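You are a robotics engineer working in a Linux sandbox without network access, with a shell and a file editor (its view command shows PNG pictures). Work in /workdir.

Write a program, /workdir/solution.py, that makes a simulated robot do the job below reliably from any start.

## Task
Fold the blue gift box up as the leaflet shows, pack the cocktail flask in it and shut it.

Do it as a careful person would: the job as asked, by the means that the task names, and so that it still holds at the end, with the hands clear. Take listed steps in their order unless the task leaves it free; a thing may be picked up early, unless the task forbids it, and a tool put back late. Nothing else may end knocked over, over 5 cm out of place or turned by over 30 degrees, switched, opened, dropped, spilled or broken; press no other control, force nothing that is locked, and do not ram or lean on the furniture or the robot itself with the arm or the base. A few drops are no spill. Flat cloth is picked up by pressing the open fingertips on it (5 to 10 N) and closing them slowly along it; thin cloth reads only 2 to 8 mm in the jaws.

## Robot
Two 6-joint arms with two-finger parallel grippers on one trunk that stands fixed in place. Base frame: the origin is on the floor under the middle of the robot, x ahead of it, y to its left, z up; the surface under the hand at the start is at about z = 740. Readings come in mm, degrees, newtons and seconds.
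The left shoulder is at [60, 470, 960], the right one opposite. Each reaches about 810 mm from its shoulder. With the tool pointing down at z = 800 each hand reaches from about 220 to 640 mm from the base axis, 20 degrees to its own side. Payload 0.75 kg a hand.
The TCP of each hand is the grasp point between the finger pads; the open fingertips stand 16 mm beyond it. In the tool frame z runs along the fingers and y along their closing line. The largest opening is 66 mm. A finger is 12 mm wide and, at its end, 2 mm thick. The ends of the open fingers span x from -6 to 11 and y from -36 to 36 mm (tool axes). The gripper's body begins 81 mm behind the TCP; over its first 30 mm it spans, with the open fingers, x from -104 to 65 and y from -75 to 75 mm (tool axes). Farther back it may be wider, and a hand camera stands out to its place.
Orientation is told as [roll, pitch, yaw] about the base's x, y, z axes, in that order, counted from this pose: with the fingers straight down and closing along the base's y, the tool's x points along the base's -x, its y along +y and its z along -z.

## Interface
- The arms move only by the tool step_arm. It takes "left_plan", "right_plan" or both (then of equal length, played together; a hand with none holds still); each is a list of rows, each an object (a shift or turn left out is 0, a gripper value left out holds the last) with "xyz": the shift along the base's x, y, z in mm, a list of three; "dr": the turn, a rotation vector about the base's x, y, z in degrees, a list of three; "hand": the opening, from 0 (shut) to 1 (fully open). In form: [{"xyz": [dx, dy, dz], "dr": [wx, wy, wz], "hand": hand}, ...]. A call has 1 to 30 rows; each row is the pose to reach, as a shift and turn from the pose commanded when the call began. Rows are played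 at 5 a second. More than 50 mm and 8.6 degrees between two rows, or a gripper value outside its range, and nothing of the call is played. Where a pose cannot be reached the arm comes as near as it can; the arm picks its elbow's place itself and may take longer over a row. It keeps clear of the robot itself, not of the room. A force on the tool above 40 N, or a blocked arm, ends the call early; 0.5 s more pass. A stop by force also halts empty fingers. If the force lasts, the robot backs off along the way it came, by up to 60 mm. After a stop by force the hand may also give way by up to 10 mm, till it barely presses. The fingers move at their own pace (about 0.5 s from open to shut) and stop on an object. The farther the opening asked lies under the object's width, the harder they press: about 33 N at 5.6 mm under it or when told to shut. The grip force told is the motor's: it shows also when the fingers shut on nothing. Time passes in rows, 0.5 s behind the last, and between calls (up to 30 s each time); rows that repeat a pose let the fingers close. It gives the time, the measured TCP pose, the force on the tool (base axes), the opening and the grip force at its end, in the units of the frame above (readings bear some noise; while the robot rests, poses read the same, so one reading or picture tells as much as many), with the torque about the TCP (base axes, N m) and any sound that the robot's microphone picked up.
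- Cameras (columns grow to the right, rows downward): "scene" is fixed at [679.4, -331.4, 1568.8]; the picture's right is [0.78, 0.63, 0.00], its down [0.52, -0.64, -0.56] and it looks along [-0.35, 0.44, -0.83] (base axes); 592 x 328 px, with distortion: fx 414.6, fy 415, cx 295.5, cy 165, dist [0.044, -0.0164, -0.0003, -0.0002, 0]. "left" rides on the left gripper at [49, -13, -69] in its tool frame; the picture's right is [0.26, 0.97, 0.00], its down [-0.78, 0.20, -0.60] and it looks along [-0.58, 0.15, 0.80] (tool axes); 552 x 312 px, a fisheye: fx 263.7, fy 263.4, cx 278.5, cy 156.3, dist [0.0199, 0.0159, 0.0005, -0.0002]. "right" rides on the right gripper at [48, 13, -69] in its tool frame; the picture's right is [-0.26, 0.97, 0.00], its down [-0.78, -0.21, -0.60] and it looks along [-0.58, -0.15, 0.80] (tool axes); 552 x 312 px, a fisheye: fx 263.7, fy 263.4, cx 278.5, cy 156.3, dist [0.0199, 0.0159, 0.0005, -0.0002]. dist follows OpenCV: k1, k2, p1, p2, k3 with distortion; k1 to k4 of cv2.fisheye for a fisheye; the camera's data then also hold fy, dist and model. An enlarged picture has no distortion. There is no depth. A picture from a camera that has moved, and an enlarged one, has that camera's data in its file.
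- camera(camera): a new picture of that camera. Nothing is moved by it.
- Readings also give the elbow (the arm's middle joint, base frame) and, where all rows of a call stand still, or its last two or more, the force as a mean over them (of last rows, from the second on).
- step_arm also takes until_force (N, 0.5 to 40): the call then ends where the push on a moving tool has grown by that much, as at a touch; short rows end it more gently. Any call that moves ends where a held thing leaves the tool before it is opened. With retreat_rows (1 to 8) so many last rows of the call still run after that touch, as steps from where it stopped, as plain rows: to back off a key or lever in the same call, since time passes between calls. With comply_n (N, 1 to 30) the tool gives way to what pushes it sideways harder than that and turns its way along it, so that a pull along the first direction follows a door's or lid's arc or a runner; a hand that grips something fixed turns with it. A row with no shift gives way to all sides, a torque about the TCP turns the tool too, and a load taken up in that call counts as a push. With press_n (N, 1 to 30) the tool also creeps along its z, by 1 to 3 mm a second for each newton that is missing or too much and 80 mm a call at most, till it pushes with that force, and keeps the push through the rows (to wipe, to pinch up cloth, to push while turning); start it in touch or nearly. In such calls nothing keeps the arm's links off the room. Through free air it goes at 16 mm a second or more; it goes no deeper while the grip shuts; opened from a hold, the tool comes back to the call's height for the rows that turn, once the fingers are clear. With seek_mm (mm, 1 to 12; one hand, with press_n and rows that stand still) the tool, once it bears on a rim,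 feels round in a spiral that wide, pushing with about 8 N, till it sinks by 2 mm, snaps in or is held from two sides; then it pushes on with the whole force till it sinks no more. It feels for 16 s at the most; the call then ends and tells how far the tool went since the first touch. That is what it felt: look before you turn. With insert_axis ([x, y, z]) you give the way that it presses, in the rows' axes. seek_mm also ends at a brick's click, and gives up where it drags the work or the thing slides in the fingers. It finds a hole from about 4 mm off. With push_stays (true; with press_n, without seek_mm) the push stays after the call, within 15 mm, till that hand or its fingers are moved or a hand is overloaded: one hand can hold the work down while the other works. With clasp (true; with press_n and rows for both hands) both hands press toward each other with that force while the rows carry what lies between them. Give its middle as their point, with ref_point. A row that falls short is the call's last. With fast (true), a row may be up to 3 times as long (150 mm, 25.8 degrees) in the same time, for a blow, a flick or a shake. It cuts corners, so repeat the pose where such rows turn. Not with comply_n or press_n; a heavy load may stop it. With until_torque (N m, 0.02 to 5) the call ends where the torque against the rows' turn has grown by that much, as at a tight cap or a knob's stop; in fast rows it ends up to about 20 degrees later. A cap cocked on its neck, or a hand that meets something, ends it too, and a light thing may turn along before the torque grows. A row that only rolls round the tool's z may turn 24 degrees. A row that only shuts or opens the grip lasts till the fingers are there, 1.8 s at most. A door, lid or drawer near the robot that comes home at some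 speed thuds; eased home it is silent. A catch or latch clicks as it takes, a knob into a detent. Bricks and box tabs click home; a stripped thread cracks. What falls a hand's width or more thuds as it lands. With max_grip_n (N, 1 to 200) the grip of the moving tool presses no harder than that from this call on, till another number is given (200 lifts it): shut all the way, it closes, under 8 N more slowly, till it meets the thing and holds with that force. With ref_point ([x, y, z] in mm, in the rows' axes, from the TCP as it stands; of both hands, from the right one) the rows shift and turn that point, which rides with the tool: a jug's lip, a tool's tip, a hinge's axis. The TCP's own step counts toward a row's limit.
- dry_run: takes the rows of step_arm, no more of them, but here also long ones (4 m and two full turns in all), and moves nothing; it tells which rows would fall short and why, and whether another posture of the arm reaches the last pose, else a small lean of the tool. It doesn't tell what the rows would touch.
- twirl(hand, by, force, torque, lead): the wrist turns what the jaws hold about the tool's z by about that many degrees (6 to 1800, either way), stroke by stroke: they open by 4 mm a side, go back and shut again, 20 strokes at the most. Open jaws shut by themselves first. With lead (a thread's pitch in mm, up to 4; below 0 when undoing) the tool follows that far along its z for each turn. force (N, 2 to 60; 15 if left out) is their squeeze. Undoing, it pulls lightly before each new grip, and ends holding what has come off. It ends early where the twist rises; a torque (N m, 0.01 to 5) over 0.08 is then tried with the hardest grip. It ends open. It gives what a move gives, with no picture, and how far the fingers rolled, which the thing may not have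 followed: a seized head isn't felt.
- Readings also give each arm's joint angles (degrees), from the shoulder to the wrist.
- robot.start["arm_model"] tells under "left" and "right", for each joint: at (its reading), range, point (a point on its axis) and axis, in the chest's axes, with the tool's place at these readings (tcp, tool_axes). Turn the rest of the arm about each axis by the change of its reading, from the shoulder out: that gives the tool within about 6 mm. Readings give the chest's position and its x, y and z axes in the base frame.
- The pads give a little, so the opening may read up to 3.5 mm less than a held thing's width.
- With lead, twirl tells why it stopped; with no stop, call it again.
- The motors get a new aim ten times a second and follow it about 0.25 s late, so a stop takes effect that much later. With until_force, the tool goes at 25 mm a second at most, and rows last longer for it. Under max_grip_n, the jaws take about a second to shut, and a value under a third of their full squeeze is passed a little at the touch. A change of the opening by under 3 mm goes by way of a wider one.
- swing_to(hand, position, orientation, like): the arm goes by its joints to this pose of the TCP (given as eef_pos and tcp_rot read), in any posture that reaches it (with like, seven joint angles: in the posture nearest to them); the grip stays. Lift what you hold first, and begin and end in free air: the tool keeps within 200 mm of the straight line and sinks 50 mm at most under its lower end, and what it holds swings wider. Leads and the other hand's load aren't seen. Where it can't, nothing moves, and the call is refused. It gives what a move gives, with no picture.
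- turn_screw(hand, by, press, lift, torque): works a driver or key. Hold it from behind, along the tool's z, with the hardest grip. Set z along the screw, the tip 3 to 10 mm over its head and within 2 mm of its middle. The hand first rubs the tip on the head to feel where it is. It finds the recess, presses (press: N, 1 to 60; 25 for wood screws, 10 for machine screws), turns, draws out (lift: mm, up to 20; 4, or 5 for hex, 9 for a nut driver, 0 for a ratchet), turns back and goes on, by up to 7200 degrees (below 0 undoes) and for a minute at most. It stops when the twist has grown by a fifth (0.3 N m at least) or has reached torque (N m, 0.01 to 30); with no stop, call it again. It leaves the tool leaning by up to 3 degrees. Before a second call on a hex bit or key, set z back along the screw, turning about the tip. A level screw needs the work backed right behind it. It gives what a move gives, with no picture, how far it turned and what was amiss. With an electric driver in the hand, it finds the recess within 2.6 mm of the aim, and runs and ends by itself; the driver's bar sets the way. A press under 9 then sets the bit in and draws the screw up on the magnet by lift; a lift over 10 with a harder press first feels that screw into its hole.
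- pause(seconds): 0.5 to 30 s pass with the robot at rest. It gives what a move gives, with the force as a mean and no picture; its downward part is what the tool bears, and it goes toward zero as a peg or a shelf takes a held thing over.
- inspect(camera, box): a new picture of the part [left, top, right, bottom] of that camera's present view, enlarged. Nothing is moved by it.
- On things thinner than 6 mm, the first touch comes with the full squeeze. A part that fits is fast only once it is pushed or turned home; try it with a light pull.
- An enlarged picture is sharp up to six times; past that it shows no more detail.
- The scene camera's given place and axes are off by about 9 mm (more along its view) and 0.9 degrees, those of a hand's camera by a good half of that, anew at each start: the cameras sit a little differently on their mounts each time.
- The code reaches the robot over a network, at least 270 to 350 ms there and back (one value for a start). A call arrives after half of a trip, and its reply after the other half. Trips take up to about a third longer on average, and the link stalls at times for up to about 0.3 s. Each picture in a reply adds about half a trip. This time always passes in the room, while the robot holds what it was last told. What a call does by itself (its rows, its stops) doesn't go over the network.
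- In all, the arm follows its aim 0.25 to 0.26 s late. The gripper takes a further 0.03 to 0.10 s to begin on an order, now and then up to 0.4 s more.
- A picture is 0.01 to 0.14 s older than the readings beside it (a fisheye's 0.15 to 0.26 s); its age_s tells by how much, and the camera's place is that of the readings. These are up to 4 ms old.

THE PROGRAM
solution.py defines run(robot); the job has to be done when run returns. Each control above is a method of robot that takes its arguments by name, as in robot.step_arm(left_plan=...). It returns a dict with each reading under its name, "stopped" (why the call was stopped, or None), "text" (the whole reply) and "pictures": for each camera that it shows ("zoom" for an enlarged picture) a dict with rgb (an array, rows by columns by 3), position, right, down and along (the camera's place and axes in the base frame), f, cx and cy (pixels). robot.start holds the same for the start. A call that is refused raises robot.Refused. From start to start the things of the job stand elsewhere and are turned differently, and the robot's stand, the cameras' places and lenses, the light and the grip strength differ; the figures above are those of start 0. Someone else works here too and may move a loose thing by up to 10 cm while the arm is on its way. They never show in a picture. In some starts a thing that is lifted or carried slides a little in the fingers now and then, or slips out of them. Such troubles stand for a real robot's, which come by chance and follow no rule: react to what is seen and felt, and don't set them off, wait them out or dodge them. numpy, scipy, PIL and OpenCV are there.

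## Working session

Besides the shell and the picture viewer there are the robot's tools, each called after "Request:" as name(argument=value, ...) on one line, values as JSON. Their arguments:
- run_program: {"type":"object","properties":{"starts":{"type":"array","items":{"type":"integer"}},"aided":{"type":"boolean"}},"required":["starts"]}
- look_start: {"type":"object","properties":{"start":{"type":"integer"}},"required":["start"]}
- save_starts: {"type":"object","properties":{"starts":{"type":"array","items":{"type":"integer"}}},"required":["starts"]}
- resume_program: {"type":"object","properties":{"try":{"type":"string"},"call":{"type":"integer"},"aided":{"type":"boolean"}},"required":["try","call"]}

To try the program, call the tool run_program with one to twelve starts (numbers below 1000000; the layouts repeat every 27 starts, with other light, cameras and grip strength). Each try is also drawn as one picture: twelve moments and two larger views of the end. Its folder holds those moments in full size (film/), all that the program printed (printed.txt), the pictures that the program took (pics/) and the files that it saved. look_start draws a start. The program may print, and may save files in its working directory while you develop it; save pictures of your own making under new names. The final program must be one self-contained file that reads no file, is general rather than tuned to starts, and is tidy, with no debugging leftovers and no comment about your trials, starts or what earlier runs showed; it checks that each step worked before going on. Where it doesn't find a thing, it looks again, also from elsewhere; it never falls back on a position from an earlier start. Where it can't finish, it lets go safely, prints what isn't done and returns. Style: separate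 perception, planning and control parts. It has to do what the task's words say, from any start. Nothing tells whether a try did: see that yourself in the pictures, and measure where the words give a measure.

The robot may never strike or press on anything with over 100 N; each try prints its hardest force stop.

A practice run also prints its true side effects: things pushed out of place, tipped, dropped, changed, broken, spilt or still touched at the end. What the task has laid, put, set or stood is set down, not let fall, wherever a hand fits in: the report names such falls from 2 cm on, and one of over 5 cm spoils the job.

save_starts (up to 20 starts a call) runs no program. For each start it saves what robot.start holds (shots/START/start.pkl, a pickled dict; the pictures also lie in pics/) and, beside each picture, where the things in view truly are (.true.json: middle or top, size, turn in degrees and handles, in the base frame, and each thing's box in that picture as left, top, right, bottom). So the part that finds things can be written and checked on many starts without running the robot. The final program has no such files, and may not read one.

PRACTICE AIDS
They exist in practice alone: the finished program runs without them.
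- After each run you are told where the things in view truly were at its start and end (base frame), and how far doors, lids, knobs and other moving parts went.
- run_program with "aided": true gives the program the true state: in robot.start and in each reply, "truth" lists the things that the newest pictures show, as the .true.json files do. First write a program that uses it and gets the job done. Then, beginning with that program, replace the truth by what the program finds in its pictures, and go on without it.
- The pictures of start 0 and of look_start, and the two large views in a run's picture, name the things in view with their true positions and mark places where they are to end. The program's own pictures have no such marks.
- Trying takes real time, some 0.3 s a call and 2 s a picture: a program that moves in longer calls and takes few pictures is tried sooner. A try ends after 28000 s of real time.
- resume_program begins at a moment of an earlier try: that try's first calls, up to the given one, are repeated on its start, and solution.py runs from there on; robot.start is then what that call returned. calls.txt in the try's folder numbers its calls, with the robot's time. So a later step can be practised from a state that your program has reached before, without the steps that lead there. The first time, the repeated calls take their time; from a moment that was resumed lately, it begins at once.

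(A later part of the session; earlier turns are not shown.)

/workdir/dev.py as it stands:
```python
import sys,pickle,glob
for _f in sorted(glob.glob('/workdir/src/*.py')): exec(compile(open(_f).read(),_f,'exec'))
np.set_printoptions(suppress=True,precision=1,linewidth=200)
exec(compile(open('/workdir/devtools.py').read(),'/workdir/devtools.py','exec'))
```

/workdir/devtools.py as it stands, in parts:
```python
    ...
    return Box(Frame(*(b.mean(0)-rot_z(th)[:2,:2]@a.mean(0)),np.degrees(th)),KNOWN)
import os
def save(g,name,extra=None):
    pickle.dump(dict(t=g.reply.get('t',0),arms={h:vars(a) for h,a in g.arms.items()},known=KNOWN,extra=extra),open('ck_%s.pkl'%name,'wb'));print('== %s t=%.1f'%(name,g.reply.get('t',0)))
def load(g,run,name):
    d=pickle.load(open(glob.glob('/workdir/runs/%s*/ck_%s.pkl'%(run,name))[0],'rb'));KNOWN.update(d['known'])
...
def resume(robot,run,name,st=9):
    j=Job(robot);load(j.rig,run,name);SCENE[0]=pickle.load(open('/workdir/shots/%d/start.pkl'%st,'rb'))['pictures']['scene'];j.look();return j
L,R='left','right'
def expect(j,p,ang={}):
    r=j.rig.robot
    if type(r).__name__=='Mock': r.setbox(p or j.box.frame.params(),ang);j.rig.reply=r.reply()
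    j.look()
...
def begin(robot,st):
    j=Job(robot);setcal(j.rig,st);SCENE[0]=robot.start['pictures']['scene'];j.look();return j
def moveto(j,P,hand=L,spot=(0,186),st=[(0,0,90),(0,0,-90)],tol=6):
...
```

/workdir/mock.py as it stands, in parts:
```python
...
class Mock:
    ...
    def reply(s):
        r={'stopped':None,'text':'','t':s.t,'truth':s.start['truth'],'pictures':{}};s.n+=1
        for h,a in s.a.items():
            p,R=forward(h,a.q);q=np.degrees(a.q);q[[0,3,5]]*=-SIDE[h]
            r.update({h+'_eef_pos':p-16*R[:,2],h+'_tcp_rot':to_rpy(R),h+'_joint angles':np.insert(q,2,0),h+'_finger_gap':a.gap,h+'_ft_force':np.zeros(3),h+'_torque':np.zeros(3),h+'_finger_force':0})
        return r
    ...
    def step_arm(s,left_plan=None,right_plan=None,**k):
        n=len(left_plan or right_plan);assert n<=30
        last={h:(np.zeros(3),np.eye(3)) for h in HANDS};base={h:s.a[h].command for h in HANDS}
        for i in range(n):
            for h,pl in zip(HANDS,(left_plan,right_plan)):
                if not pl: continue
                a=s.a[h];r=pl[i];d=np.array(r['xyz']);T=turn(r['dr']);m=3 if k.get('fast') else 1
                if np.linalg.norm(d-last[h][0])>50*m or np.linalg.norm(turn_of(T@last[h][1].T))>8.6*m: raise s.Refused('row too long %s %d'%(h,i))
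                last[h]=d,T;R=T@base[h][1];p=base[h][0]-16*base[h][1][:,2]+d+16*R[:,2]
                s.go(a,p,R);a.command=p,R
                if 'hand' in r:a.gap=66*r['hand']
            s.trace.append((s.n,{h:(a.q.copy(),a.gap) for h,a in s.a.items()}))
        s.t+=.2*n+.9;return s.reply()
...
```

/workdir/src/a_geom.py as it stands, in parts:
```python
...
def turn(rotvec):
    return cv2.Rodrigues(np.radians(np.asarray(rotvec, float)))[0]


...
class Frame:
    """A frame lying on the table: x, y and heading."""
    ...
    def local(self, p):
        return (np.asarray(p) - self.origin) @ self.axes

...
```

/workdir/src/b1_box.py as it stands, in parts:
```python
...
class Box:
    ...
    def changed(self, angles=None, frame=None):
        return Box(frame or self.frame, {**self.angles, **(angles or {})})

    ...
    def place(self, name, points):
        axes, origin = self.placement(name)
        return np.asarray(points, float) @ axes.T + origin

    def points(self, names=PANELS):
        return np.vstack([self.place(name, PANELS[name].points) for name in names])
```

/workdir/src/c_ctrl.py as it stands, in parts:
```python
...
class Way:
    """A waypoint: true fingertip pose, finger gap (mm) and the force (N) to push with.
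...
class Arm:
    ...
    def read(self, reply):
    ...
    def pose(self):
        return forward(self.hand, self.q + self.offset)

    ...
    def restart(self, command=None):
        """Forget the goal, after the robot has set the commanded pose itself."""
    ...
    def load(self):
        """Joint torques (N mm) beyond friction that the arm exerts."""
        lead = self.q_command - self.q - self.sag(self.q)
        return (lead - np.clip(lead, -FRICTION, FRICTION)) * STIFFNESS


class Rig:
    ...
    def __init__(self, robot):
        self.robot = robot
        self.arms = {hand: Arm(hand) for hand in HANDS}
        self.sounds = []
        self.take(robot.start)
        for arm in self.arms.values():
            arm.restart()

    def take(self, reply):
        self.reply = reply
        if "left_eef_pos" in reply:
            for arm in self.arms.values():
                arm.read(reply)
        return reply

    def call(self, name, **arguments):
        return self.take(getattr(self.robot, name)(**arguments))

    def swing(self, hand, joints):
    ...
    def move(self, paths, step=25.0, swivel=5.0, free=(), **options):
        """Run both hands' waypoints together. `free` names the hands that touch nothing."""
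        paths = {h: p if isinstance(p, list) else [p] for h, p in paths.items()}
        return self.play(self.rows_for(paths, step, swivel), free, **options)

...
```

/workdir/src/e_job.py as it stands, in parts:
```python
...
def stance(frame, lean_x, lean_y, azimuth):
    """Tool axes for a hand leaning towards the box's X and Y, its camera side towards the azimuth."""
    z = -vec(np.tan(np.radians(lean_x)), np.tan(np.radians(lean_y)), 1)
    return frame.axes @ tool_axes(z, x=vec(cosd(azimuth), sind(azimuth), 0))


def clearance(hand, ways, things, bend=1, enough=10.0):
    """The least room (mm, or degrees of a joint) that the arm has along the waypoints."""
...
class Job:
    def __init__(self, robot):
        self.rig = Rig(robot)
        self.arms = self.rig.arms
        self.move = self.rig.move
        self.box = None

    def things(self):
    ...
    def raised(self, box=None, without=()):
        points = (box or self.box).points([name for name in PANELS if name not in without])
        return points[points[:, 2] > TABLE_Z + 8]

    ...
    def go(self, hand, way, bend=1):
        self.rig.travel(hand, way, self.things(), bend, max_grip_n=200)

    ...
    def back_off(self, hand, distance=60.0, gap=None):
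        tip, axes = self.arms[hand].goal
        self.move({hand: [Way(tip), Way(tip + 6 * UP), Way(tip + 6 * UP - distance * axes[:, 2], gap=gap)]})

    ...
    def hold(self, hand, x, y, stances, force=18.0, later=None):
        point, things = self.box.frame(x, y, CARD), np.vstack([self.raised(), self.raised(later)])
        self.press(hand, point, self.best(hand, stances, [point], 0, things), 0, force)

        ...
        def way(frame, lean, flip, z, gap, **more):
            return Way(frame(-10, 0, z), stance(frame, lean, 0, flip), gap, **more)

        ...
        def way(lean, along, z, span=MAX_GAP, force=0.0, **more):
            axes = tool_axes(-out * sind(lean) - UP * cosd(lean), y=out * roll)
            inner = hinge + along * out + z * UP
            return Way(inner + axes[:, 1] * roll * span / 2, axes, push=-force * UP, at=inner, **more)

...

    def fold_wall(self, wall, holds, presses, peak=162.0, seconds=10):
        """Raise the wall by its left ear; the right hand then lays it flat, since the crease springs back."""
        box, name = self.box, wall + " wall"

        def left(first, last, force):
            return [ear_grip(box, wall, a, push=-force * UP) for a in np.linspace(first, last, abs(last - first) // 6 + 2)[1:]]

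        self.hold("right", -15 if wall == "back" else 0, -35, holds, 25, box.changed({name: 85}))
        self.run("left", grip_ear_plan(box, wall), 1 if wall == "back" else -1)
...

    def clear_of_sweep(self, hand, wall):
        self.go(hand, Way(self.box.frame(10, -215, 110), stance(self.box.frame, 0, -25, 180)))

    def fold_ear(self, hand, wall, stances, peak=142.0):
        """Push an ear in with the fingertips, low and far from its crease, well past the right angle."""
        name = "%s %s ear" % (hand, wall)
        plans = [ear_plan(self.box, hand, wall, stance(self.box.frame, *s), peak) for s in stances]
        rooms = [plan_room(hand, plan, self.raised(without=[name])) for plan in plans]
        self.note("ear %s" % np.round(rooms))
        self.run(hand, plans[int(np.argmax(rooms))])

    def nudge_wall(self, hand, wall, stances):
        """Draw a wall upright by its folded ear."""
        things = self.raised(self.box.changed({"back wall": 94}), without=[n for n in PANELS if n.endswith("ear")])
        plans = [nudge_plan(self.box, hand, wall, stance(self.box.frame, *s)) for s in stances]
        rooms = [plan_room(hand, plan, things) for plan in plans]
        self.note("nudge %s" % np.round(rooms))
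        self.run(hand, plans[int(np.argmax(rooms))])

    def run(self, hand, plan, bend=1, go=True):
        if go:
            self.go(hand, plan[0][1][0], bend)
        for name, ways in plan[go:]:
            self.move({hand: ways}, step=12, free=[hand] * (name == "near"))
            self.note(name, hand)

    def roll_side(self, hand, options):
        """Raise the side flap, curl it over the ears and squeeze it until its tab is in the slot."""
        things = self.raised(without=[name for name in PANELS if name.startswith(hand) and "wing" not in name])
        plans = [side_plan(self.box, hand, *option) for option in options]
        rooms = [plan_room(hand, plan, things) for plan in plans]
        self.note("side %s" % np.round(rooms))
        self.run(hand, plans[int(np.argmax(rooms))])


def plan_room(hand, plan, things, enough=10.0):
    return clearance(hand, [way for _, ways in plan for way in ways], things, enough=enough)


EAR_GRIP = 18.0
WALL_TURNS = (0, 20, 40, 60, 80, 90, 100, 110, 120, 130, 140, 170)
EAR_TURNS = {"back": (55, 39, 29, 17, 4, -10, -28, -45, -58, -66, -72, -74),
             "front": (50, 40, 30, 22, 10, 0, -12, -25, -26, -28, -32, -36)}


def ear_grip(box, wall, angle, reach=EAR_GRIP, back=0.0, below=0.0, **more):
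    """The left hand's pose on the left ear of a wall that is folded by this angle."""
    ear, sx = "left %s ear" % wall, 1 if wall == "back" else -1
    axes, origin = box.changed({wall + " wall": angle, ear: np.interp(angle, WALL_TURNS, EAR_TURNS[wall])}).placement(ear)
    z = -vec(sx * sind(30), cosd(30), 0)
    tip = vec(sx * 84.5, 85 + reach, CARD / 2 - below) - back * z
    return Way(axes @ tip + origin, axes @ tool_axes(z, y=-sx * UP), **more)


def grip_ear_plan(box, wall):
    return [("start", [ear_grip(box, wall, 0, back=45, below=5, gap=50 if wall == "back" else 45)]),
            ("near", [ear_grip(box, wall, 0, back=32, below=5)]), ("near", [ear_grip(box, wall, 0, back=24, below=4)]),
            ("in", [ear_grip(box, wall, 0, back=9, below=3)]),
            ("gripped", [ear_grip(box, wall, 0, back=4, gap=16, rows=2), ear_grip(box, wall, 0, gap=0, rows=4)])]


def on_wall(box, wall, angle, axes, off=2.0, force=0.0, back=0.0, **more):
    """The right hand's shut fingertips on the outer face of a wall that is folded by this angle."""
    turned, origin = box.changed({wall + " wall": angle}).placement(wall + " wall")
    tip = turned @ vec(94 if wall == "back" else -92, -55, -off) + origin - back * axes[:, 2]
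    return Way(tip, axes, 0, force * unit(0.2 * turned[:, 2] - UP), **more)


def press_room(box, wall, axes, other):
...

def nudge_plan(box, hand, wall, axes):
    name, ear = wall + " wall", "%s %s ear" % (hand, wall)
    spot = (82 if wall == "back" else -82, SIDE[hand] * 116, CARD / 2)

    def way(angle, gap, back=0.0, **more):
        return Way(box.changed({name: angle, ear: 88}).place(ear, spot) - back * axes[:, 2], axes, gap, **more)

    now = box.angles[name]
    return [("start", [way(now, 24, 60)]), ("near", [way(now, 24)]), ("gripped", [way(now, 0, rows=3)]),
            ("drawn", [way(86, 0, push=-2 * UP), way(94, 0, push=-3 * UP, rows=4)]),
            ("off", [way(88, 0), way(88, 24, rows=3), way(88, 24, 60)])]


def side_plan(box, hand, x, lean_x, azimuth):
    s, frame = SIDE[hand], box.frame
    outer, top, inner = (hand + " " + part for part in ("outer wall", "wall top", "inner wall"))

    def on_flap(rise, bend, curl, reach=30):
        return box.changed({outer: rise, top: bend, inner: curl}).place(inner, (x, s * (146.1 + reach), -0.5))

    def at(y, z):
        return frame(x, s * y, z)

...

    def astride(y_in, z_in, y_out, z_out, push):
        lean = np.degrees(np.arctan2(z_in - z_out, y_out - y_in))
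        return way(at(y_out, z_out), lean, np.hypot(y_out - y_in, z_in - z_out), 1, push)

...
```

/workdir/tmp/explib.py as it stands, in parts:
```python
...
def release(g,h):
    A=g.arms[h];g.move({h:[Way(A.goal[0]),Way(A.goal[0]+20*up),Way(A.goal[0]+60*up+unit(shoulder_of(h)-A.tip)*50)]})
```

```bash
cd /workdir
python - <<'E'
import re
s=open('mock.py').read()
s=s.replace("d=np.array(r['xyz']);T=turn(r['dr'])","d=np.array(r.get('xyz',(0.,0,0)));T=turn(r.get('dr',(0,0,0)))")
open('mock.py','w').write(s)
s=open('src/c_ctrl.py').read()
s=s.replace('''        self.sounds = []
''','''        self.clicks = 0
''').replace('''        return self.take(getattr(self.robot, name)(**arguments))
''','''        reply = self.take(getattr(self.robot, name)(**arguments))
        self.clicks += any(line.startswith("heard") and "click" in line for line in reply["text"].splitlines())
        return reply

    def grip(self, hand, gap, rows=3, **options):
        """Move the fingers alone."""
        self.call("step_arm", **{hand + "_plan": [{"hand": gap / MAX_GAP}] * rows}, **options)
        if self.reply["stopped"]:
            self.arms[hand].restart()
''')
open('src/c_ctrl.py','w').write(s)

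s=open('src/e_job.py').read()
a=s.index('    def fold_wall(');b=s.index('    def clear_of_sweep')
s=s[:a]+'''    def fold_wall(self, wall, holds, presses=None, seconds=15):
        """Raise the wall by its left ear and hold it far beyond the right angle, since the crease springs back."""
        box, name = self.box, wall + " wall"

        def left(first, last, force):
            return [ear_grip(box, wall, a, push=-force * UP) for a in np.linspace(first, last, abs(last - first) // 6 + 2)[1:]]

        self.hold("right", -15 if wall == "back" else 0, -35, holds, 25, box.changed({name: 85}))
        self.run("left", grip_ear_plan(box, wall), 1 if wall == "back" else -1)
        self.move({"left": left(0, 72, 0)})
        self.note("raised", "left")
        self.back_off("right", 110)
        self.box = box.changed({name: 72})
        self.clear_of_sweep("right", wall)
        self.move({"left": left(72, 120, 3) + left(120, 146 if presses else 142, 6 if presses else 4)})
        self.note("over", "left")
        if presses:
            self.flatten(box, wall, presses)
        else:
            self.rig.call("pause", seconds=seconds)
        self.move({"left": left(138, 110, 3)})
        self.note("back", "left")
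        self.move({"left": [ear_grip(box, wall, 110, gap=30, rows=2), ear_grip(box, wall, 110, back=60)]})
        self.note("off")

    def flatten(self, box, wall, presses, peak=162.0, seconds=10):
        """The right hand presses the wall down while the left hand holds its ear."""
        name = wall + " wall"
        self.look()
        self.box = seen = self.box.changed({name: max(self.box.angles[name], 134)})
        now, other = seen.angles[name], self.arms["left"].shape
        axes = max((stance(box.frame, *s) for s in presses), key=lambda axes: press_room(seen, wall, axes, other))
        self.note("press room %.0f" % press_room(seen, wall, axes, other))
        self.go("right", on_wall(seen, wall, now, axes, 14, back=45))
        self.move({"right": on_wall(seen, wall, now, axes, 10)}, free=["right"])
        self.move({"right": on_wall(seen, wall, now, axes, force=3, rows=2)}, step=8)
        self.note("on", "right")
        for first, last, force in ((now, 150, 14), (150, peak, 16)):
            angles = np.linspace(first, last, 4)[1:]
            self.move({"left": [ear_grip(box, wall, max(a + 2, 146), push=-4 * UP, rows=2) for a in angles],
                       "right": [on_wall(seen, wall, a, axes, force=force) for a in angles]})
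            self.note("flat", "right")
        self.rig.call("pause", seconds=seconds)
        self.note("held", "left")
        angles = np.linspace(peak, 138, 5)
        self.move({"left": [ear_grip(box, wall, a, push=-4 * UP, rows=2) for a in angles],
                   "right": [on_wall(seen, wall, a, axes, force=1) for a in angles]})
        self.note("eased", "right")
        self.move({"right": [on_wall(seen, wall, 134, axes, 14), on_wall(seen, wall, 134, axes, 14, back=45)]})
        self.clear_of_sweep("right", wall)

    def take_front_wall(self, hand):
        """Grip the front wall from above; the box then goes where the hand goes."""
        angle = self.box.angles["front wall"]
        things = self.raised(without=["front wall"])
        plans = [[("start", [front_grip(self.box.frame, hand, angle, *s, back=55, gap=34)]),
                  ("near", [front_grip(self.box.frame, hand, angle, *s)])]
                 for s in product((25, 35, 18), (90, -90))]
        rooms = [plan_room(hand, plan, things, 6) for plan in plans]
        self.note("take %s" % np.round(rooms))
        self.run(hand, plans[int(np.argmax(rooms))])
        self.rig.grip(hand, 0)
        self.note("taken", hand)
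        self.held = hand, self.box.frame.local(self.arms[hand].tip), self.box.frame.axes.T @ self.arms[hand].pose[1]
        self.tilt_front_wall(76)

    def holding(self, frame=None, lift=0.0, **more):
        hand, tip, axes = self.held
        frame = frame or self.box.frame
        return Way(frame(tip) + lift * UP, frame.axes @ axes, **more)

    def bear_down(self, force=20.0):
        self.move({self.held[0]: self.holding(push=-force * UP, rest=True, rows=3)})

    def tilt_front_wall(self, angle):
        hand, tip, axes = self.held
        hinge, turned = PANELS["front wall"].hinge, turn((0, angle - self.box.angles["front wall"], 0))
        self.held = hand, hinge + turned @ (tip - hinge), turned @ axes
        self.box = self.box.changed({"front wall": angle})
        self.move({hand: self.holding(push=-14 * UP, rows=3)})

    def carry_box(self, target):
        hand = self.held[0]
        self.move({hand: [self.holding(lift=3), self.holding(target, lift=3)]}, step=15, swivel=4)
        self.move({hand: self.holding(target, rows=2)})
        self.box = self.box.changed(frame=target)
        self.bear_down()
        self.note("carried", hand)

    def tip_box(self, side, angle):
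        """Raise this side of the box a little, about the edge that stays on the table."""
        hand, tip, axes = self.held
        frame, edge = self.box.frame, vec(0, -SIDE[side] * (194 if side == "left" else 90), 0)
        turned = turn((SIDE[side] * angle, 0, 0))
        return Way(frame(edge + turned @ (tip - edge)), frame.axes @ turned @ axes, rows=3)

    def let_go(self, gap=34.0):
        hand = self.held[0]
        self.move({hand: Way(*self.arms[hand].pose, push=-2 * UP, rest=True, rows=2)})
        self.rig.grip(hand, gap, 2)
        self.back_off(hand, 70)
        self.held = None

'''+s[b:]
a=s.index('    def nudge_wall(');b=s.index('    def run(')
s=s[:a]+s[b:]
a=s.index('    def roll_side(');b=s.index('def plan_room')
s=s[:a]+'''    def roll_side(self, hand, options):
        """Raise the side flap, curl it over the ears and squeeze it until its tab is in the slot."""
        holder = self.held[0]
        things = self.raised(without=[name for name in PANELS if name.startswith(hand) and "wing" not in name])
        plans = [side_plan(self.box, hand, *option) for option in options]
        rooms = [plan_room(hand, plan, things) for plan in plans]
        self.note("side %s" % np.round(rooms))
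        plan = plans[int(np.argmax(rooms))]
        self.go(hand, plan[0][1][0])
        self.move({holder: [self.holding(rows=2), self.tip_box(hand, 6 if hand == "left" else 9)]})
        self.note("tipped", holder)
        self.run(hand, plan[1:3], go=False)
        self.move({holder: [self.holding(rows=4), self.holding(push=-18 * UP, rows=2)], hand: plan[3][1]})
        self.note("lifted", hand)
        self.run(hand, plan[4:10], go=False)
        if hand == "left":
            self.tilt_front_wall(91)
        self.run(hand, plan[10:], go=False)
        self.seat_tab(hand, plan[-1][1][-1].axes)

    def seat_tab(self, hand, axes):
        """Squeeze the double wall and rock it downward until the tab clicks into its slot."""
        frame, clicks, s = self.box.frame, self.rig.clicks, SIDE[hand]
        self.rig.grip(hand, 0)
        self.note("shut", hand)
        tip = frame(frame.local(self.arms[hand].tip)[0], s * 85, 16)
        for force, lean in ((6, 0), (14, 10), (14, -6), (18, 0), (20, 10), (20, -8), (24, 0), (24, 12), (26, 0)):
            if self.rig.clicks > clicks:
                break
            self.move({hand: Way(tip, turn(frame.dir(s * lean, 0, 0)) @ axes, push=-force * UP, rows=3)})
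            self.note("rock %d %d" % (force, lean), hand)
        self.move({hand: Way(self.arms[hand].tip, axes, push=-6 * UP, rows=2)})


'''+s[b:]
a=s.index('def nudge_plan(');b=s.index('def side_plan(')
s=s[:a]+'''def front_grip(frame, hand, angle, lean, azimuth, back=0.0, **more):
    """The pose of a hand that holds the front wall, which stands at this angle, on its own side."""
    axes = frame.axes @ turn((0, angle - 90, 0)) @ stance(Frame(0, 0, 0), 0, SIDE[hand] * lean, azimuth)
    tip = Box(frame, {"front wall": angle}).place("front wall", (-79.5, SIDE[hand] * 45, CARD / 2))
    return Way(tip - back * axes[:, 2], axes, **more)


'''+s[b:]
a=s.index('    def astride(')
s=s[:a]+'''    return [("start", [way(at(235, 60), 52, 66, 1)]),
            ("near", [way(at(212, 12), 52, 66, 1)]),
            ("under", [way(at(168, 10), 52, 66, 1)]),
            ("lift", [way(on_flap(a, 2, 2, 22), 52, 66, 1, rows=3) for a in (10, 18)]),
            ("half", [way(on_flap(a, 3, 3, 24), 50, 66, 1, (-1, 1)) for a in (28, 38, 50)]),
            ("up", [way(on_flap(a, 5, 4, 26), 44, 66, 1, (-2, 0)) for a in (64, 78, 90)]),
            ("wait", [way(on_flap(90, 6, 5, 26), 44, 66, 1, (-2, 0), rest=True, rows=10)]),
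            ("loose", [way(on_flap(a, 2, 2, 26), 48, 66, 1) for a in (70, 55, 40)]),
            ("behind", [way(at(215, 70), 48, 66, 1), way(at(195, 62), 48, 26, -1), way(at(160, 42), 48, 26, -1)]),
            ("up again", [way(on_flap(a, 4, 3, 8), lean, 26, -1, (-2, 0))
                          for a, lean in ((40, 48), (52, 46), (66, 44), (80, 40), (91, 36))]),
            ("bend", [way(on_flap(91, b, 8, 9), 32, 26, -1, (-4, -6)) for b in (18, 32)]),
            ("bend", [way(on_flap(91, 52, 10, 10), 24, 26, -1, (-3, -9))]),
            ("bend", [way(on_flap(90, 72, 12, 12), 16, 26, -1, (-2, -9))]),
            ("bend", [way(on_flap(90, 88, 16, 15), 8, 26, -1, (-1, -8))]),
            ("down", [way(at(91, 42), 3, 26, 1, (0, -8), rows=2)]),
            ("down", [way(at(91, 28), 0, 26, 1, (0, -4), rows=2)]),
            ("low", [way(at(92, 16), 0, 26, 1, rows=3)])]
'''
s=s.replace("        self.box = None\n","        self.box = self.held = None\n").replace("def fold_ear(self, hand, wall, stances, peak=142.0)","def fold_ear(self, hand, wall, stances, peak=150.0)")
open('src/e_job.py','w').write(s)
s=open('devtools.py').read()
s=s.replace("def save(g,name,extra=None):\n","def save(g,name,extra=None):\n    if JOB: extra=JOB[0].held\n").replace("import os\n","import os\nJOB=[]\n")
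s=s.replace("j=Job(robot);load(j.rig,run,name);","j=Job(robot);JOB[:]=[j];j.held=load(j.rig,run,name);").replace("j=Job(robot);setcal","j=Job(robot);JOB[:]=[j];setcal")
open('devtools.py','w').write(s)
E
grep -n "heard" runs/058_start9/texts.txt | head -3
cat > solution.py <<'E'
exec(open('/workdir/dev.py').read())
def run(robot):
    j=resume(robot,'052','pinch');g=j.rig;expect(j,(427,93,-15),{'left front ear':26,'back wall':86,'left back ear':-34,'right back ear':-37})
    j.fold_wall('front',list(product((-15,-25),(-25,-35,-45),(90,150,180))));expect(j,None,{'front wall':80,'left front ear':-10,'right front ear':-3});save(g,'front')
    j.take_front_wall(L);j.carry_box(Frame(410,70,0));expect(j,(410,70,0),{'front wall':76});save(g,'takenl')
    j.fold_ear(R,'front',[(10,-39,153),(5,-45,153),(10,-40,11)]);expect(j,None,{'right front ear':82})
    j.fold_ear(R,'back',[(-9,-41,166),(-9,-47,166)]);expect(j,None,{'right back ear':82});save(g,'rights')
    j.let_go();j.go(L,Way(j.box.frame(-20,190,110),stance(j.box.frame,0,30,180)));j.look()
    j.take_front_wall(R);j.carry_box(Frame(410,95,-3));expect(j,(410,95,-3),{'front wall':76});save(g,'takenr')
    j.fold_ear(L,'front',[(10,40,-11),(5,45,-11)]);expect(j,None,{'left front ear':82})
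    j.fold_ear(L,'back',[(-9,41,-166),(-9,47,-166)]);expect(j,None,{'left back ear':82});save(g,'lefts')
    j.roll_side(L,[(-15,-20,180),(-10,-18,180),(-15,-24,180)]);save(g,'side')
E
python mock.py 9 | cut -c1-150 | grep -v "^\(bend\|rock\|near\)"
```

```text
13:['t: 437.3', "left joints allow a turn about the tool's z of: [240.0, -100.0]", 'heard: click', 'stops so far: 1, the hardest at 40 N']
stance (-25, -35, 90) [-99.  -7. -15.   3.   3. -20. -99. -99. -99. -99.  -3.  -1.   4.  -3.  -4. -99. -99. -99.]  bw=86 lbe=-34 lfe=26 rbe=-37 box 42
in [-89.  103.9  19.3] e[ 0. -0.  0.] 0.0 F[0. 0. 0.] g45.0 
gripped [-84.5  96.6  15.2] e[-0.  0. -0.] 0.0 F[0. 0. 0.] g0.0 
raised [-57.3 102.4  34.3] e[0. 0. 0.] 0.0 F[0. 0. 0.] g0.0 
over [-34.5 102.5  23.8] e[-3.1  2.3 -5.6] 1.0 F[0. 0. 0.] g0.0 
back [-49.9 102.3  31.3] e[-2.5  1.  -3.8] 0.7 F[0. 0. 0.] g0.0 
off  
== front t=69.9
take [6. 6. 2. 2. 6. 6.]  fw=80 lfe=-10 rfe=-3 
taken [-56.4  45.   29. ] e[-0.  -0.  -0.1] 0.0 F[0. 0. 0.] g0.0 
carried [-90.6   7.4  13.2] e[-12.2   5.6 -15.4] 2.9 F[0. 0. 0.] g0.0 
== takenl t=88.9
ear [  5.   3. -99.]  fw=76 box 410 70 741 h0 t0 
half [-25.7 -99.7  17.1] e[-0.5  1.6  0.1] 0.1 F[0. 0. 0.] g0.0 
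in [-43.6 -54.   14.8] e[-9.6  4.  -2.2] 1.2 F[0. 0. 0.] g0.0 
held [-43.6 -54.   14.8] e[-9.6  4.  -2.2] 1.2 F[0. 0. 0.] g0.0 
off [ -19.3 -141.1   51.6] e[-0.1 -0.  -0. ] 0.0 F[0. 0. 0.] g0.0 
ear [0. 1.]  rfe=82 
half [ 17.6 -97.5  17.6] e[-4.8  3.9  0.6] 0.7 F[0. 0. 0.] g0.0 
in [ 34.3 -59.5  16.4] e[ 3.  -1.5 -0.6] 0.5 F[0. 0. 0.] g0.0 
held [ 34.3 -59.5  16.4] e[ 3.  -1.5 -0.6] 0.5 F[0. 0. 0.] g0.0 
off [  17.8 -145.7   47.5] e[-0. -0. -0.] 0.0 F[0. 0. 0.] g0.0 
== rights t=121.5
take [6. 6. 2. 2. 6. 6.]  rbe=82 
taken [-58.3 -45.   28.6] e[-0.  -0.  -0.1] 0.0 F[0. 0. 0.] g0.0 
carried [-70.4 -34.8  -1.9] e[ -9.8 -17.8 -30.5] 4.8 F[0. 0. 0.] g0.0 
== takenr t=143.6
ear [4. 7.]  box 410 95 741 h-3 t0 
half [-25.2  99.3  17.2] e[-0.1 -2.   0.2] 0.1 F[0. 0. 0.] g0.0 
in [-41.   55.4  14.6] e[-6.9 -2.7 -2.4] 1.2 F[0. 0. 0.] g0.0 
held [-41.   55.4  14.6] e[-6.9 -2.7 -2.4] 1.2 F[0. 0. 0.] g0.0 
off [-22.7 144.8  48.7] e[-0.1  0.  -0. ] 0.0 F[0. 0. 0.] g0.0 
ear [0. 1.]  lfe=82 
half [18.8 97.9 16.1] e[-3.5 -3.4 -0.9] 0.7 F[0. 0. 0.] g0.0 
in [34.1 58.7 17.3] e[2.8 0.7 0.3] 0.6 F[0. 0. 0.] g0.0 
held [34.1 58.7 17.3] e[2.8 0.7 0.3] 0.6 F[0. 0. 0.] g0.0 
off [ 17.8 145.7  47.6] e[-0.  0.  0.] 0.0 F[0. 0. 0.] g0.0 
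== lefts t=184.4
side [ 7. -0.  4.]  lbe=82 
tipped [-58.3 -48.9  44. ] e[-0.  -0.1 -0. ] 0.0 F[0. 0. 0.] g0.0 
under [-15.  147.7  36. ] e[ 0. -0.  0.] 0.0 F[0. 0. 0.] g66.0 
lifted [-15. 144.  52.] e[-0. -0.  0.] 0.0 F[0. 0. 0.] g66.0 
half [-15.1 116.9  91.8] e[-0.1 -2.2  1.8] 0.4 F[0. 0. 0.] g66.0 
up [-16.8  58.3 109.4] e[-1.8 -3.6  1.2] 0.4 F[0. 0. 0.] g66.0 
wait [-16.8  58.3 109.4] e[-1.8 -2.6  1.3] 0.4 F[0. 0. 0.] g66.0 
loose [-14.9 130.4  80.1] e[ 0.1 -0.   0.1] 0.0 F[0. 0. 0.] g66.0 
behind [-15.  168.7  32.4] e[ 0. -0.  0.] 0.0 F[0. 0. 0.] g26.0 
up again [-16.7  94.6  60.8] e[-1.7 -3.6  1. ] 0.4 F[0. 0. 0.] g26.0 
down [-20.8  82.5  33.5] e[-5.8  4.5 -9.2] 1.7 F[0. 0. 0.] g26.0 
down [-17.9  80.2  23.5] e[-2.9  2.2 -4.5] 0.8 F[0. 0. 0.] g26.0 
low [-15.   79.1  16. ] e[-0.   0.1 -0. ] 0.0 F[0. 0. 0.] g26.0 
shut [-15.   79.1  16. ] e[-0.   0.1 -0. ] 0.0 F[0. 0. 0.] g0.0 
== side t=237.2
MOCK done: 102 calls 237 s
```

Request:
resume_program(try="052_start9", call=72, aided=true)

```text
start 9: the program ran to its end; ended at 421 s after 93 calls; force stops 7, the hardest at 71 N; side effects: w box front is still touched; w box left inner is still touched; picture: runs/059_start9/film.png
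truly, at the start (base frame, mm): blue gift box middle [314.0, 98.0, 741.0], turned -86.0 degrees; cocktail flask middle [482.0, -138.0, 752.0], turned -127.0 degrees; blue gift box inside top [318.0, 98.0, 743.0], turned -86.0 degrees; blue gift box right inner wall middle [324.0, -73.0, 741.0], turned to 0.0 degrees (shut 90.0, open 0.0); blue gift box right wall top middle [322.0, -45.0, 741.0], turned to -0.0 degrees (shut 90.0, open 0.0); blue gift box right outer wall middle [321.0, -16.0, 741.0], turned to -0.0 degrees (shut 90.0, open 0.0); blue gift box left outer wall middle [307.0, 212.0, 741.0], turned to -0.0 degrees (shut 90.0, open 0.0); blue gift box right back ear middle [396.0, -5.0, 741.0], turned to 0.0 degrees (shut 90.0, open 0.0); blue gift box back wall middle [391.0, 102.0, 741.0], turned to -0.0 degrees (shut 90.0, open 0.0); blue gift box left back ear middle [382.0, 209.0, 741.0], turned to 0.0 degrees (shut 90.0, open 0.0); blue gift box left wall top middle [305.0, 240.0, 741.0], turned to -0.0 degrees (shut 90.0, open 0.0); blue gift box front wall middle [237.0, 93.0, 741.0], turned to 0.0 degrees (shut 90.0, open 0.0); blue gift box left front ear middle [231.0, 200.0, 741.0], turned to -0.0 degrees (shut 90.0, open 0.0); blue gift box right front ear middle [245.0, -14.0, 741.0], turned to -0.0 degrees (shut 90.0, open 0.0); blue gift box left inner wall middle [303.0, 268.0, 741.0], turned to 0.0 degrees (shut 90.0, open 0.0); blue gift box lid middle [466.0, 107.0, 741.0], turned to -0.0 degrees (shut 90.0, open 0.0)
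truly, at the end (base frame, mm): blue gift box middle [438.0, 66.0, 741.0], turned -102.0 degrees; cocktail flask middle [594.0, -107.0, 752.0], turned -146.0 degrees; blue gift box inside top [442.0, 66.0, 743.0], turned -102.0 degrees; blue gift box left inner wall middle [462.0, 180.0, 763.0], turned to -3.0 degrees (shut 90.0, open 0.0); blue gift box left wall top middle [466.0, 200.0, 744.0], turned to 138.6 degrees (shut 90.0, open 0.0); blue gift box right front ear middle [394.0, -7.0, 765.0], turned to 99.3 degrees (shut 90.0, open 0.0); blue gift box left outer wall middle [462.0, 178.0, 741.0], turned to -0.0 degrees (shut 90.0, open 0.0); blue gift box left front ear middle [428.0, 155.0, 765.0], turned to 91.1 degrees (shut 90.0, open 0.0); blue gift box front wall middle [389.0, 77.0, 767.0], turned to 92.6 degrees (shut 90.0, open 0.0); blue gift box left back ear middle [488.0, 149.0, 767.0], turned to 74.2 degrees (shut 90.0, open 0.0); blue gift box right outer wall middle [415.0, -45.0, 742.0], turned to 0.8 degrees (shut 90.0, open 0.0); blue gift box right back ear middle [451.0, -33.0, 767.0], turned to 64.2 degrees (shut 90.0, open 0.0); blue gift box right wall top middle [409.0, -74.0, 742.0], turned to 0.5 degrees (shut 90.0, open 0.0); blue gift box left lid wing middle [513.0, 148.0, 843.0], turned to 1.9 degrees (shut 90.0, open 0.0); blue gift box back wall middle [490.0, 56.0, 767.0], turned to 86.6 degrees (shut 90.0, open 0.0); blue gift box right lid wing middle [475.0, -39.0, 843.0], turned to 0.4 degrees (shut 90.0, open 0.0)
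truly, parts that move: blue gift box right inner wall turns from 90 (shut) to 0 (open) degrees: 0 at the start, 0 to 0.3 on the way, 0.3 at the end; blue gift box right wall top turns from 90 (shut) to 0 (open) degrees: -0 at the start, -0 to 0.6 on the way, 0.5 at the end; blue gift box right outer wall turns from 90 (shut) to 0 (open) degrees: -0 at the start, -0 to 1.6 on the way, 0.8 at the end; blue gift box left outer wall turns from 90 (shut) to 0 (open) degrees: -0 at the start, -0.3 to 91.6 on the way, -0 at the end; blue gift box right back ear turns from 90 (shut) to 0 (open) degrees: 0 at the start, -36.7 to 112.9 on the way, 64.2 at the end; blue gift box back wall turns from 90 (shut) to 0 (open) degrees: -0 at the start, -0 to 92.9 on the way, 86.6 at the end; blue gift box left back ear turns from 90 (shut) to 0 (open) degrees: 0 at the start, -33.7 to 101.7 on the way, 74.2 at the end; blue gift box left wall top turns from 90 (shut) to 0 (open) degrees: -0 at the start, -0.1 to 160.6 on the way, 138.6 at the end
.] g26.9 fw=92 lbe=98 lfe=108 low=91 lwt=54 box 421 79 741 h-11 t0 stopped in row 2 (left hand): the force on the tool passed its limit at 40 N (the readings are from after the stop); the commanded pose is now the measured one
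down [-9.3 98.6 59.4] e[0. 0. 0.] 0.0 F[-1.  0.  4.] g27.4 bw=72 lbe=96 lfe=104 low=90 lwt=55 box 427 75 741 h-12 t0 stopped in row 3 (left hand): the force on the tool passed its limit at 40 N (the readings are from after the stop); the commanded pose is now the measured one
low [-7.5 97.5 59.8] e[0. 0. 0.] 0.0 F[ 3. -1.  3.] g26.9 bw=73 lbe=97 lfe=102 low=91 lwt=54 box 431 71 741 h-13 t0 stopped in row 5 (left hand): the force on the tool passed its limit at 40 N (the readings are from after the stop); the commanded pose is now the measured one
shut [-6.4 99.  60.8] e[0.5 1.6 1. ] 0.1 F[2. 0. 1.] g0.0 lbe=84 lfe=91 low=76 lwt=42 box 431 72 741 h-13 t0 
rock 6 0 [-5.4 89.4 58.7] e[0. 0. 0.] 0.0 F[ 4. -2.  3.] g0.0 bw=75 lbe=90 low=82 lwt=81 box 439 65 741 h-15 t0 stopped in row 3 (left hand): the force on the tool passed its limit at 41 N (the readings are from after the stop); the commanded pose is now the measured one
rock 14 10 [-1.7 92.4 58.7] e[0. 0. 0.] 0.0 F[ 6. -4.  2.] g0.0 lbe=86 low=79 box 440 65 741 h-15 t0 stopped in row 3 (left hand): the force on the tool passed its limit at 44 N (the readings are from after the stop); the commanded pose is now the measured one
rock 14 -6 [-0.3 97.4 59. ] e[0. 0. 0.] 0.0 F[-4.  4.  5.] g0.0 lbe=85 liw=-4 low=76 lwt=70 box 441 65 742 h-14 t0 stopped in row 3 (left hand): the force on the tool passed its limit at 71 N (the readings are from after the stop); the commanded pose is now the measured one
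rock 18 0 [ 1.3 98.7 56.7] e[0. 0. 0.] 0.0 F[ 3. -2.  4.] g0.0 bw=76 lbe=84 liw=-5 low=73 lwt=90 box 441 65 742 h-15 t0 stopped in row 3 (left hand): the force on the tool passed its limit at 43 N (the readings are from after the stop); the commanded pose is now the measured one
rock 20 10 [ -4.8 135.5   9.4] e[ 8.3 37.7 -6.6] 4.8 F[ 4. 12. 12.] g0.0 bw=85 fw=93 lbe=73 liw=-9 lwt=142 low=0 box 438 67 742 h-12 t0 
rock 20 -8 [-11.5 133.6   7.8] e[ 1.1 35.8 -8.2] 4.4 F[6. 9. 6.] g0.0 bw=87 lbe=92 lfe=92 liw=-5 lwt=160 
rock 24 0 [-11.3 133.1   7.9] e[ 1.3 35.3 -8.1] 4.7 F[-5. 14. 21.] g0.0 liw=-4 lwt=161 box 438 66 742 h-12 t0 
rock 24 12 [-10.9 133.    8.1] e[ 1.7 34.8 -7.9] 5.2 F[-5. 14. 22.] g0.0 
rock 26 0 [-11.2 133.5   8.1] e[ 1.3 35.3 -7.9] 4.5 F[8. 8. 9.] g0.0 lwt=160 
== side t=421.0
```

```bash
cd /workdir; head -62 runs/059_start9/printed.txt | cut -c1-190
```

```text
stance (-25, -35, 90) [-99.  -6. -15.   3.   3. -20. -99. -99. -99. -99.  -3.  -1.   4.  -3.  -3. -99. -99. -99.]  bw=86 lbe=-34 lfe=26 rbe=-37 box 427 93 741 h-15 t0 
near [-104.6  113.8   34. ] e[-4.  -4.4  0.7] 1.5 F[-4.  1.  4.] g45.1 
near [-98.9 112.6  28.9] e[-2.3 -0.4  0.3] 0.4 F[-4.  1.  4.] g45.1 
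in [-89.8 104.7  19.1] e[-0.7  0.9 -0.2] 0.4 F[-3.  1.  5.] g45.1 
gripped [-87.5 101.6  17.9] e[-1.9  5.   2.6] 0.9 F[-19.  12.  23.] g2.2 lfe=46 box 427 92 741 h-15 t0 
raised [-57.4 106.5  39.4] e[1.9 4.  5.1] 1.0 F[-8.  3. 11.] g2.2 fw=68 lfe=14 rfe=-3 box 428 92 741 h-15 t0 
over [-27.3 103.6  35.5] e[5.7 2.2 6.1] 1.3 F[-2.  2. 12.] g2.2 fw=139 lfe=-30 rfe=-4 box 432 91 742 h-13 t0 
back [-44.9 105.5  39.7] e[1.2 2.1 4.6] 0.5 F[4. 0. 2.] g2.0 fw=108 lfe=-20 box 435 92 743 h-10 t1 
off  fw=83 lfe=-4 box 435 92 742 h-10 t0 
== front t=250.8
take [6. 6. 2. 2. 6. 6.]  
near [-55.2  46.3  29.4] e[-0.4  1.3  0.1] 0.2 F[-5.  2.  4.] g33.9 
taken [-53.5  45.8  29.8] e[1.6 0.4 0.5] 0.3 F[-4.  2.  2.] g2.0 box 435 92 742 h-9 t0 
carried [-57.6  46.   27.9] e[-1.5  0.6 -1.4] 1.3 F[-1.  1. 18.] g2.0 fw=74 box 409 69 742 h-1 t0 
== takenl t=270.0
ear [  5.   3. -99.]  
near [ -81.2 -120.4   15.7] e[-2.6 -0.5 -1.3] 0.3 F[-4. -5.  4.] g0.0 box 409 69 742 h-1 t1 
half [ -23.7 -104.8   14.4] e[ 2.1 -3.5 -2.6] 0.9 F[-7. -7.  3.] g0.0 rfe=62 box 409 69 742 h-1 t0 
in [-40.7 -57.2  13.6] e[-6.1  0.9 -3.4] 0.6 F[-1. -4.  3.] g0.0 rfe=170 box 409 69 742 h-1 t1 
held [-40.6 -56.9  14.2] e[-6.2  1.1 -2.8] 0.6 F[ 0. -0. -0.] g0.0 
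off [ -17.4 -140.9   52. ] e[2.4 0.1 0.3] 0.5 F[ 7.  6. -7.] g0.0 rfe=99 
ear [0. 1.]  
near [  98.1 -114.2   16. ] e[-2.7 -1.  -1. ] 0.2 F[-8. -6.  4.] g0.0 
half [ 22.7 -98.   17.4] e[0.4 3.4 0.4] 0.8 F[-1. -3.  0.] g0.0 bw=92 fw=75 rbe=75 
in [ 22.  -77.9  17.3] e[10.5 -6.4  0.3] 1.5 F[-7. -6.  5.] g0.0 bw=90 fw=73 rbe=108 box 419 80 742 h7 t0 
held [ 19.5 -74.1  17.7] e[ 7.9 -2.7  0.7] 0.9 F[ 2.  1. -0.] g0.0 bw=88 fw=72 rbe=113 
off [ -10.6 -154.1   48.4] e[2.6 2.5 0.9] 0.6 F[ 7.  5. -8.] g0.0 rbe=64 
== rights t=303.1
take [ 5.  5. -1. -1.  6.  6.]  fw=76 box 417 78 741 h4 t0 
near [-57.  -51.   26.7] e[ 1.2 -6.  -2. ] 1.5 F[-5. -9.  4.] g33.9 
taken [-58.5 -50.4  26.5] e[ 1.5 -4.6 -2.2] 1.4 F[ -6. -10.   2.] g2.0 box 419 78 742 h4 t0 
carried [-59.  -50.3  25.5] e[-2.6 -0.4 -1. ] 0.7 F[ 4. 10. 22.] g2.0 fw=75 box 410 95 742 h-3 t1 
== takenr t=325.4
ear [1. 8.]  
near [-79.6 121.3  16. ] e[ 0.4  0.9 -1. ] 0.1 F[-4.  2.  4.] g0.0 fw=74 box 409 95 742 h-3 t1 
half [-24.5 100.7  17.1] e[ 0.7 -1.2  0.1] 0.6 F[-5.  3.  4.] g0.0 lfe=68 
in [-37.5  57.4  16. ] e[-3.5 -1.4 -1. ] 0.7 F[ 7. -2. -6.] g0.0 lfe=156 
held [-38.   57.8  15.9] e[-4.  -1.1 -1.1] 0.9 F[ 0. -0. -1.] g0.0 
off [-22.3 145.6  49.7] e[ 0.1 -0.   0.9] 0.4 F[ 6. -2. -7.] g0.0 lfe=91 
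ear [-1. -1.]  
near [ 98.4 113.6  18.1] e[-0.1 -0.6  1.1] 0.1 F[-6.  2.  4.] g0.0 box 409 95 742 h-3 t0 
half [ 24.  108.1  15.3] e[ 2.4  6.3 -1.7] 1.7 F[ 7.  3. -7.] g0.0 bw=93 lbe=60 llw=3 box 409 94 742 h-3 t1 
in [ 17.6 100.9  16.8] e[13.8 25.9 -0.2] 5.0 F[-6.  9.  4.] g0.0 bw=92 fw=76 lbe=75 llw=15 box 422 79 743 h-13 t1 
held [ 17.7 100.7  17.3] e[14.3 25.1  0.3] 5.0 F[-3.  7.  1.] g0.0 bw=91 fw=77 llw=16 box 422 78 743 h-14 t2 
off [-10.1 153.6  50.7] e[-0.4  0.4 -0. ] 0.2 F[ 7. -2. -7.] g0.0 bw=92 fw=75 lbe=42 llw=2 box 418 83 742 h-9 t1 
== lefts t=366.2
side [ -4. -14.   1.]  
tipped [-58.6 -50.4  36.6] e[-0.4 -1.8 -4.8] 1.2 F[ 3. 13. -5.] g2.0 box 418 81 757 h-9 t5 
near [-15.5 195.3  38.6] e[-0.9 -0.4  0.6] 0.4 F[-4.  1.  4.] g66.1 row=2 box 417 81 757 h-9 t5 
under [-16.4 150.8  34.3] e[-1.  -1.7 -1.7] 0.4 F[-0.  1.  4.] g66.1 
lifted [-14.9 143.6  49.4] e[-2.2 -0.5 -2.6] 0.3 F[ 6. -0. -9.] g66.1 bw=81 fw=76 lbe=43 liw=7 low=12 lwt=8 row=0 box 417 83 743 h-9 t1 
half [-14.5 117.5  89.8] e[-1.2 -1.8 -0.3] 0.3 F[ 1.  0. -7.] g66.1 bw=63 fw=75 lbe=62 low=46 box 417 83 742 h-9 t1 
up [-14.6  60.6 108.2] e[-0.8 -1.5  0. ] 0.5 F[-5.  4.  3.] g66.1 lbe=88 liw=6 low=88 lwt=7 
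wait [-15.1  59.8 108.4] e[-1.2 -1.3  0.3] 0.3 F[ 1.  1. -1.] g66.1 lbe=89 liw=5 low=89 lwt=6 
loose [-14.7 129.8  79.7] e[-0.8 -0.7 -0.2] 0.1 F[1. 0. 3.] g66.1 bw=71 fw=74 lbe=67 low=43 box 417 83 742 h-9 t0 
behind [-14.2 168.2  32.5] e[-0.6 -0.5  0.1] 0.4 F[-5.  1.  4.] g26.0 box 417 84 742 h-9 t0 
up again [-13.4  97.9  60.4] e[ 0.9 -0.2  0.6] 0.3 F[ 1.  2. -6.] g25.8 bw=69 lbe=91 lfe=92 liw=2 low=91 lwt=5 
bend [-12.7  96.5  56.4] e[ 1.8  6.2 -3. ] 0.9 F[-6.  9. 10.] g25.5 fw=91 lbe=93 lfe=110 liw=4 lwt=14 box 417 84 741 h-9 t0 
bend [-12.2  99.2  54.6] e[ 2.2 13.  -3.1] 1.1 F[-3. 10.  6.] g25.2 lfe=112 liw=2 lwt=8 box 417 83 741 h-9 t0 
bend [-12.4  99.2  56.7] e[ 6.7 14.5  2.3] 1.8 F[-14.  16.  24.] g24.9 lbe=94 lfe=117 low=92 lwt=16 box 420 81 741 h-10 t0 
bend [-11.9  95.   56.5] e[ 7.5 13.4  7.1] 1.7 F[-17.  17.  29.] g24.1 bw=71 lbe=102 lfe=118 lwt=61 
down [-11.7  97.3  57.8] e[0. 0. 0.] 0.0 F[ 5. -2.  3.] g26.9 fw=92 lbe=98 lfe=108 low=91 lwt=54 box 421 79 741 h-11 t0 stopped in row 2 (left hand): the force on the tool passed its limit a
```

```bash
cd /workdir
cat > tmp/d7.py <<'E'
exec(open('/workdir/dev.py').read())
from multiprocessing import Pool
def ev(a):
    hand,P,s=a;S=SIDE[hand]
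    box=Box(Frame(*P),{'back wall':93,'front wall':76,hand+' front ear':88})
    ax=stance(box.frame,s[0],S*s[1],S*s[2]);name=hand+' back ear'
    rooms=[];q=None
    for ang in (145,120,90,50,10,-35):
        b=box.changed({name:ang})
        tip=b.place(name,(51.5+16,S*(85+34),-3.5))
        pts=b.points();pts=pts[pts[:,2]>TABLE_Z+8];pts=pts[np.linalg.norm(pts-tip,axis=1)>22]
        r=clearance(hand,[Way(tip,ax,0)],pts,enough=25);rooms.append(r)
        if r<-50: break
    return a,rooms
for hand,P in (('left',(410,95,-3)),('left',(410,95,-25)),('left',(410,95,20)),('right',(410,70,0)),('right',(400,80,-20))):
    jobs=[(hand,P,s) for s in product(range(-30,21,10),range(35,70,6),range(-180,180,20))]
    with Pool(2) as p: res=p.map(ev,jobs,50)
    res=[r for r in res if len(r[1])==6]
    res.sort(key=lambda r:-min(r[1]));print(hand,P)
    for r in res[:4]: print('  all',r[0][2],np.round(r[1]))
    res.sort(key=lambda r:-min(r[1][:3]))
    for r in res[:3]: print('  end',r[0][2],np.round(r[1]))
E
time python tmp/d7.py
```

```text
left (410, 95, -3)
  all (-20, 53, 0) [2. 5. 5. 5. 5. 2.]
  all (-20, 53, -180) [2. 4. 3. 4. 5. 2.]
  all (-20, 53, 160) [2. 2. 2. 2. 4. 2.]
  all (-20, 53, 100) [1. 4. 6. 7. 5. 2.]
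  end (-20, 53, -180) [2. 4. 3. 4. 5. 2.]
  end (-20, 53, 0) [2. 5. 5. 5. 5. 2.]
  end (-20, 53, 160) [2. 2. 2. 2. 4. 2.]
left (410, 95, -25)
  all (-20, 53, -180) [2. 4. 3. 4. 5. 2.]
  all (-20, 53, 0) [2. 5. 5. 5. 5. 2.]
  all (-20, 53, 160) [2. 2. 2. 2. 4. 2.]
  all (-20, 53, 100) [1. 4. 6. 7. 5. 2.]
  end (-20, 53, -180) [2. 4. 3. 4. 5. 2.]
  end (-20, 53, 0) [2. 5. 5. 5. 5. 2.]
  end (-20, 53, 160) [2. 2. 2. 2. 4. 2.]
left (410, 95, 20)
  all (-20, 53, -180) [2. 4. 3. 4. 5. 2.]
  all (-20, 53, 0) [2. 5. 5. 5. 5. 2.]
  all (-20, 53, 160) [2. 2. 2. 2. 4. 2.]
  all (-20, 53, -160) [1. 6. 6. 6. 4. 2.]
  end (-20, 53, -180) [2. 4. 3. 4. 5. 2.]
  end (-20, 53, 0) [2. 5. 5. 5. 5. 2.]
  end (-20, 53, 160) [2. 2. 2. 2. 4. 2.]
right (410, 70, 0)
  all (-20, 53, 0) [2. 5. 5. 5. 5. 2.]
  all (-20, 53, -180) [2. 4. 3. 4. 5. 2.]
  all (-20, 53, 160) [2. 2. 2. 2. 4. 2.]
  all (-20, 53, 100) [1. 4. 6. 7. 5. 2.]
  end (-20, 53, -180) [2. 4. 3. 4. 5. 2.]
  end (-20, 53, 0) [2. 5. 5. 5. 5. 2.]
  end (-20, 53, 160) [2. 2. 2. 2. 4. 2.]
right (400, 80, -20)
  all (-10, 53, 140) [1. 2. 5. 5. 5. 2.]
  all (-10, 53, -20) [1. 5. 5. 7. 6. 2.]
  all (-10, 53, 160) [1. 4. 4. 4. 5. 2.]
  all (-30, 47, -180) [ 1. -0.  4.  6.  2.  0.]
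  end (-10, 53, 140) [1. 2. 5. 5. 5. 2.]
  end (-10, 53, -20) [1. 5. 5. 7. 6. 2.]
  end (-10, 53, 160) [1. 4. 4. 4. 5. 2.]
real	0m12.560s
user	0m23.286s
sys	0m0.219s
```

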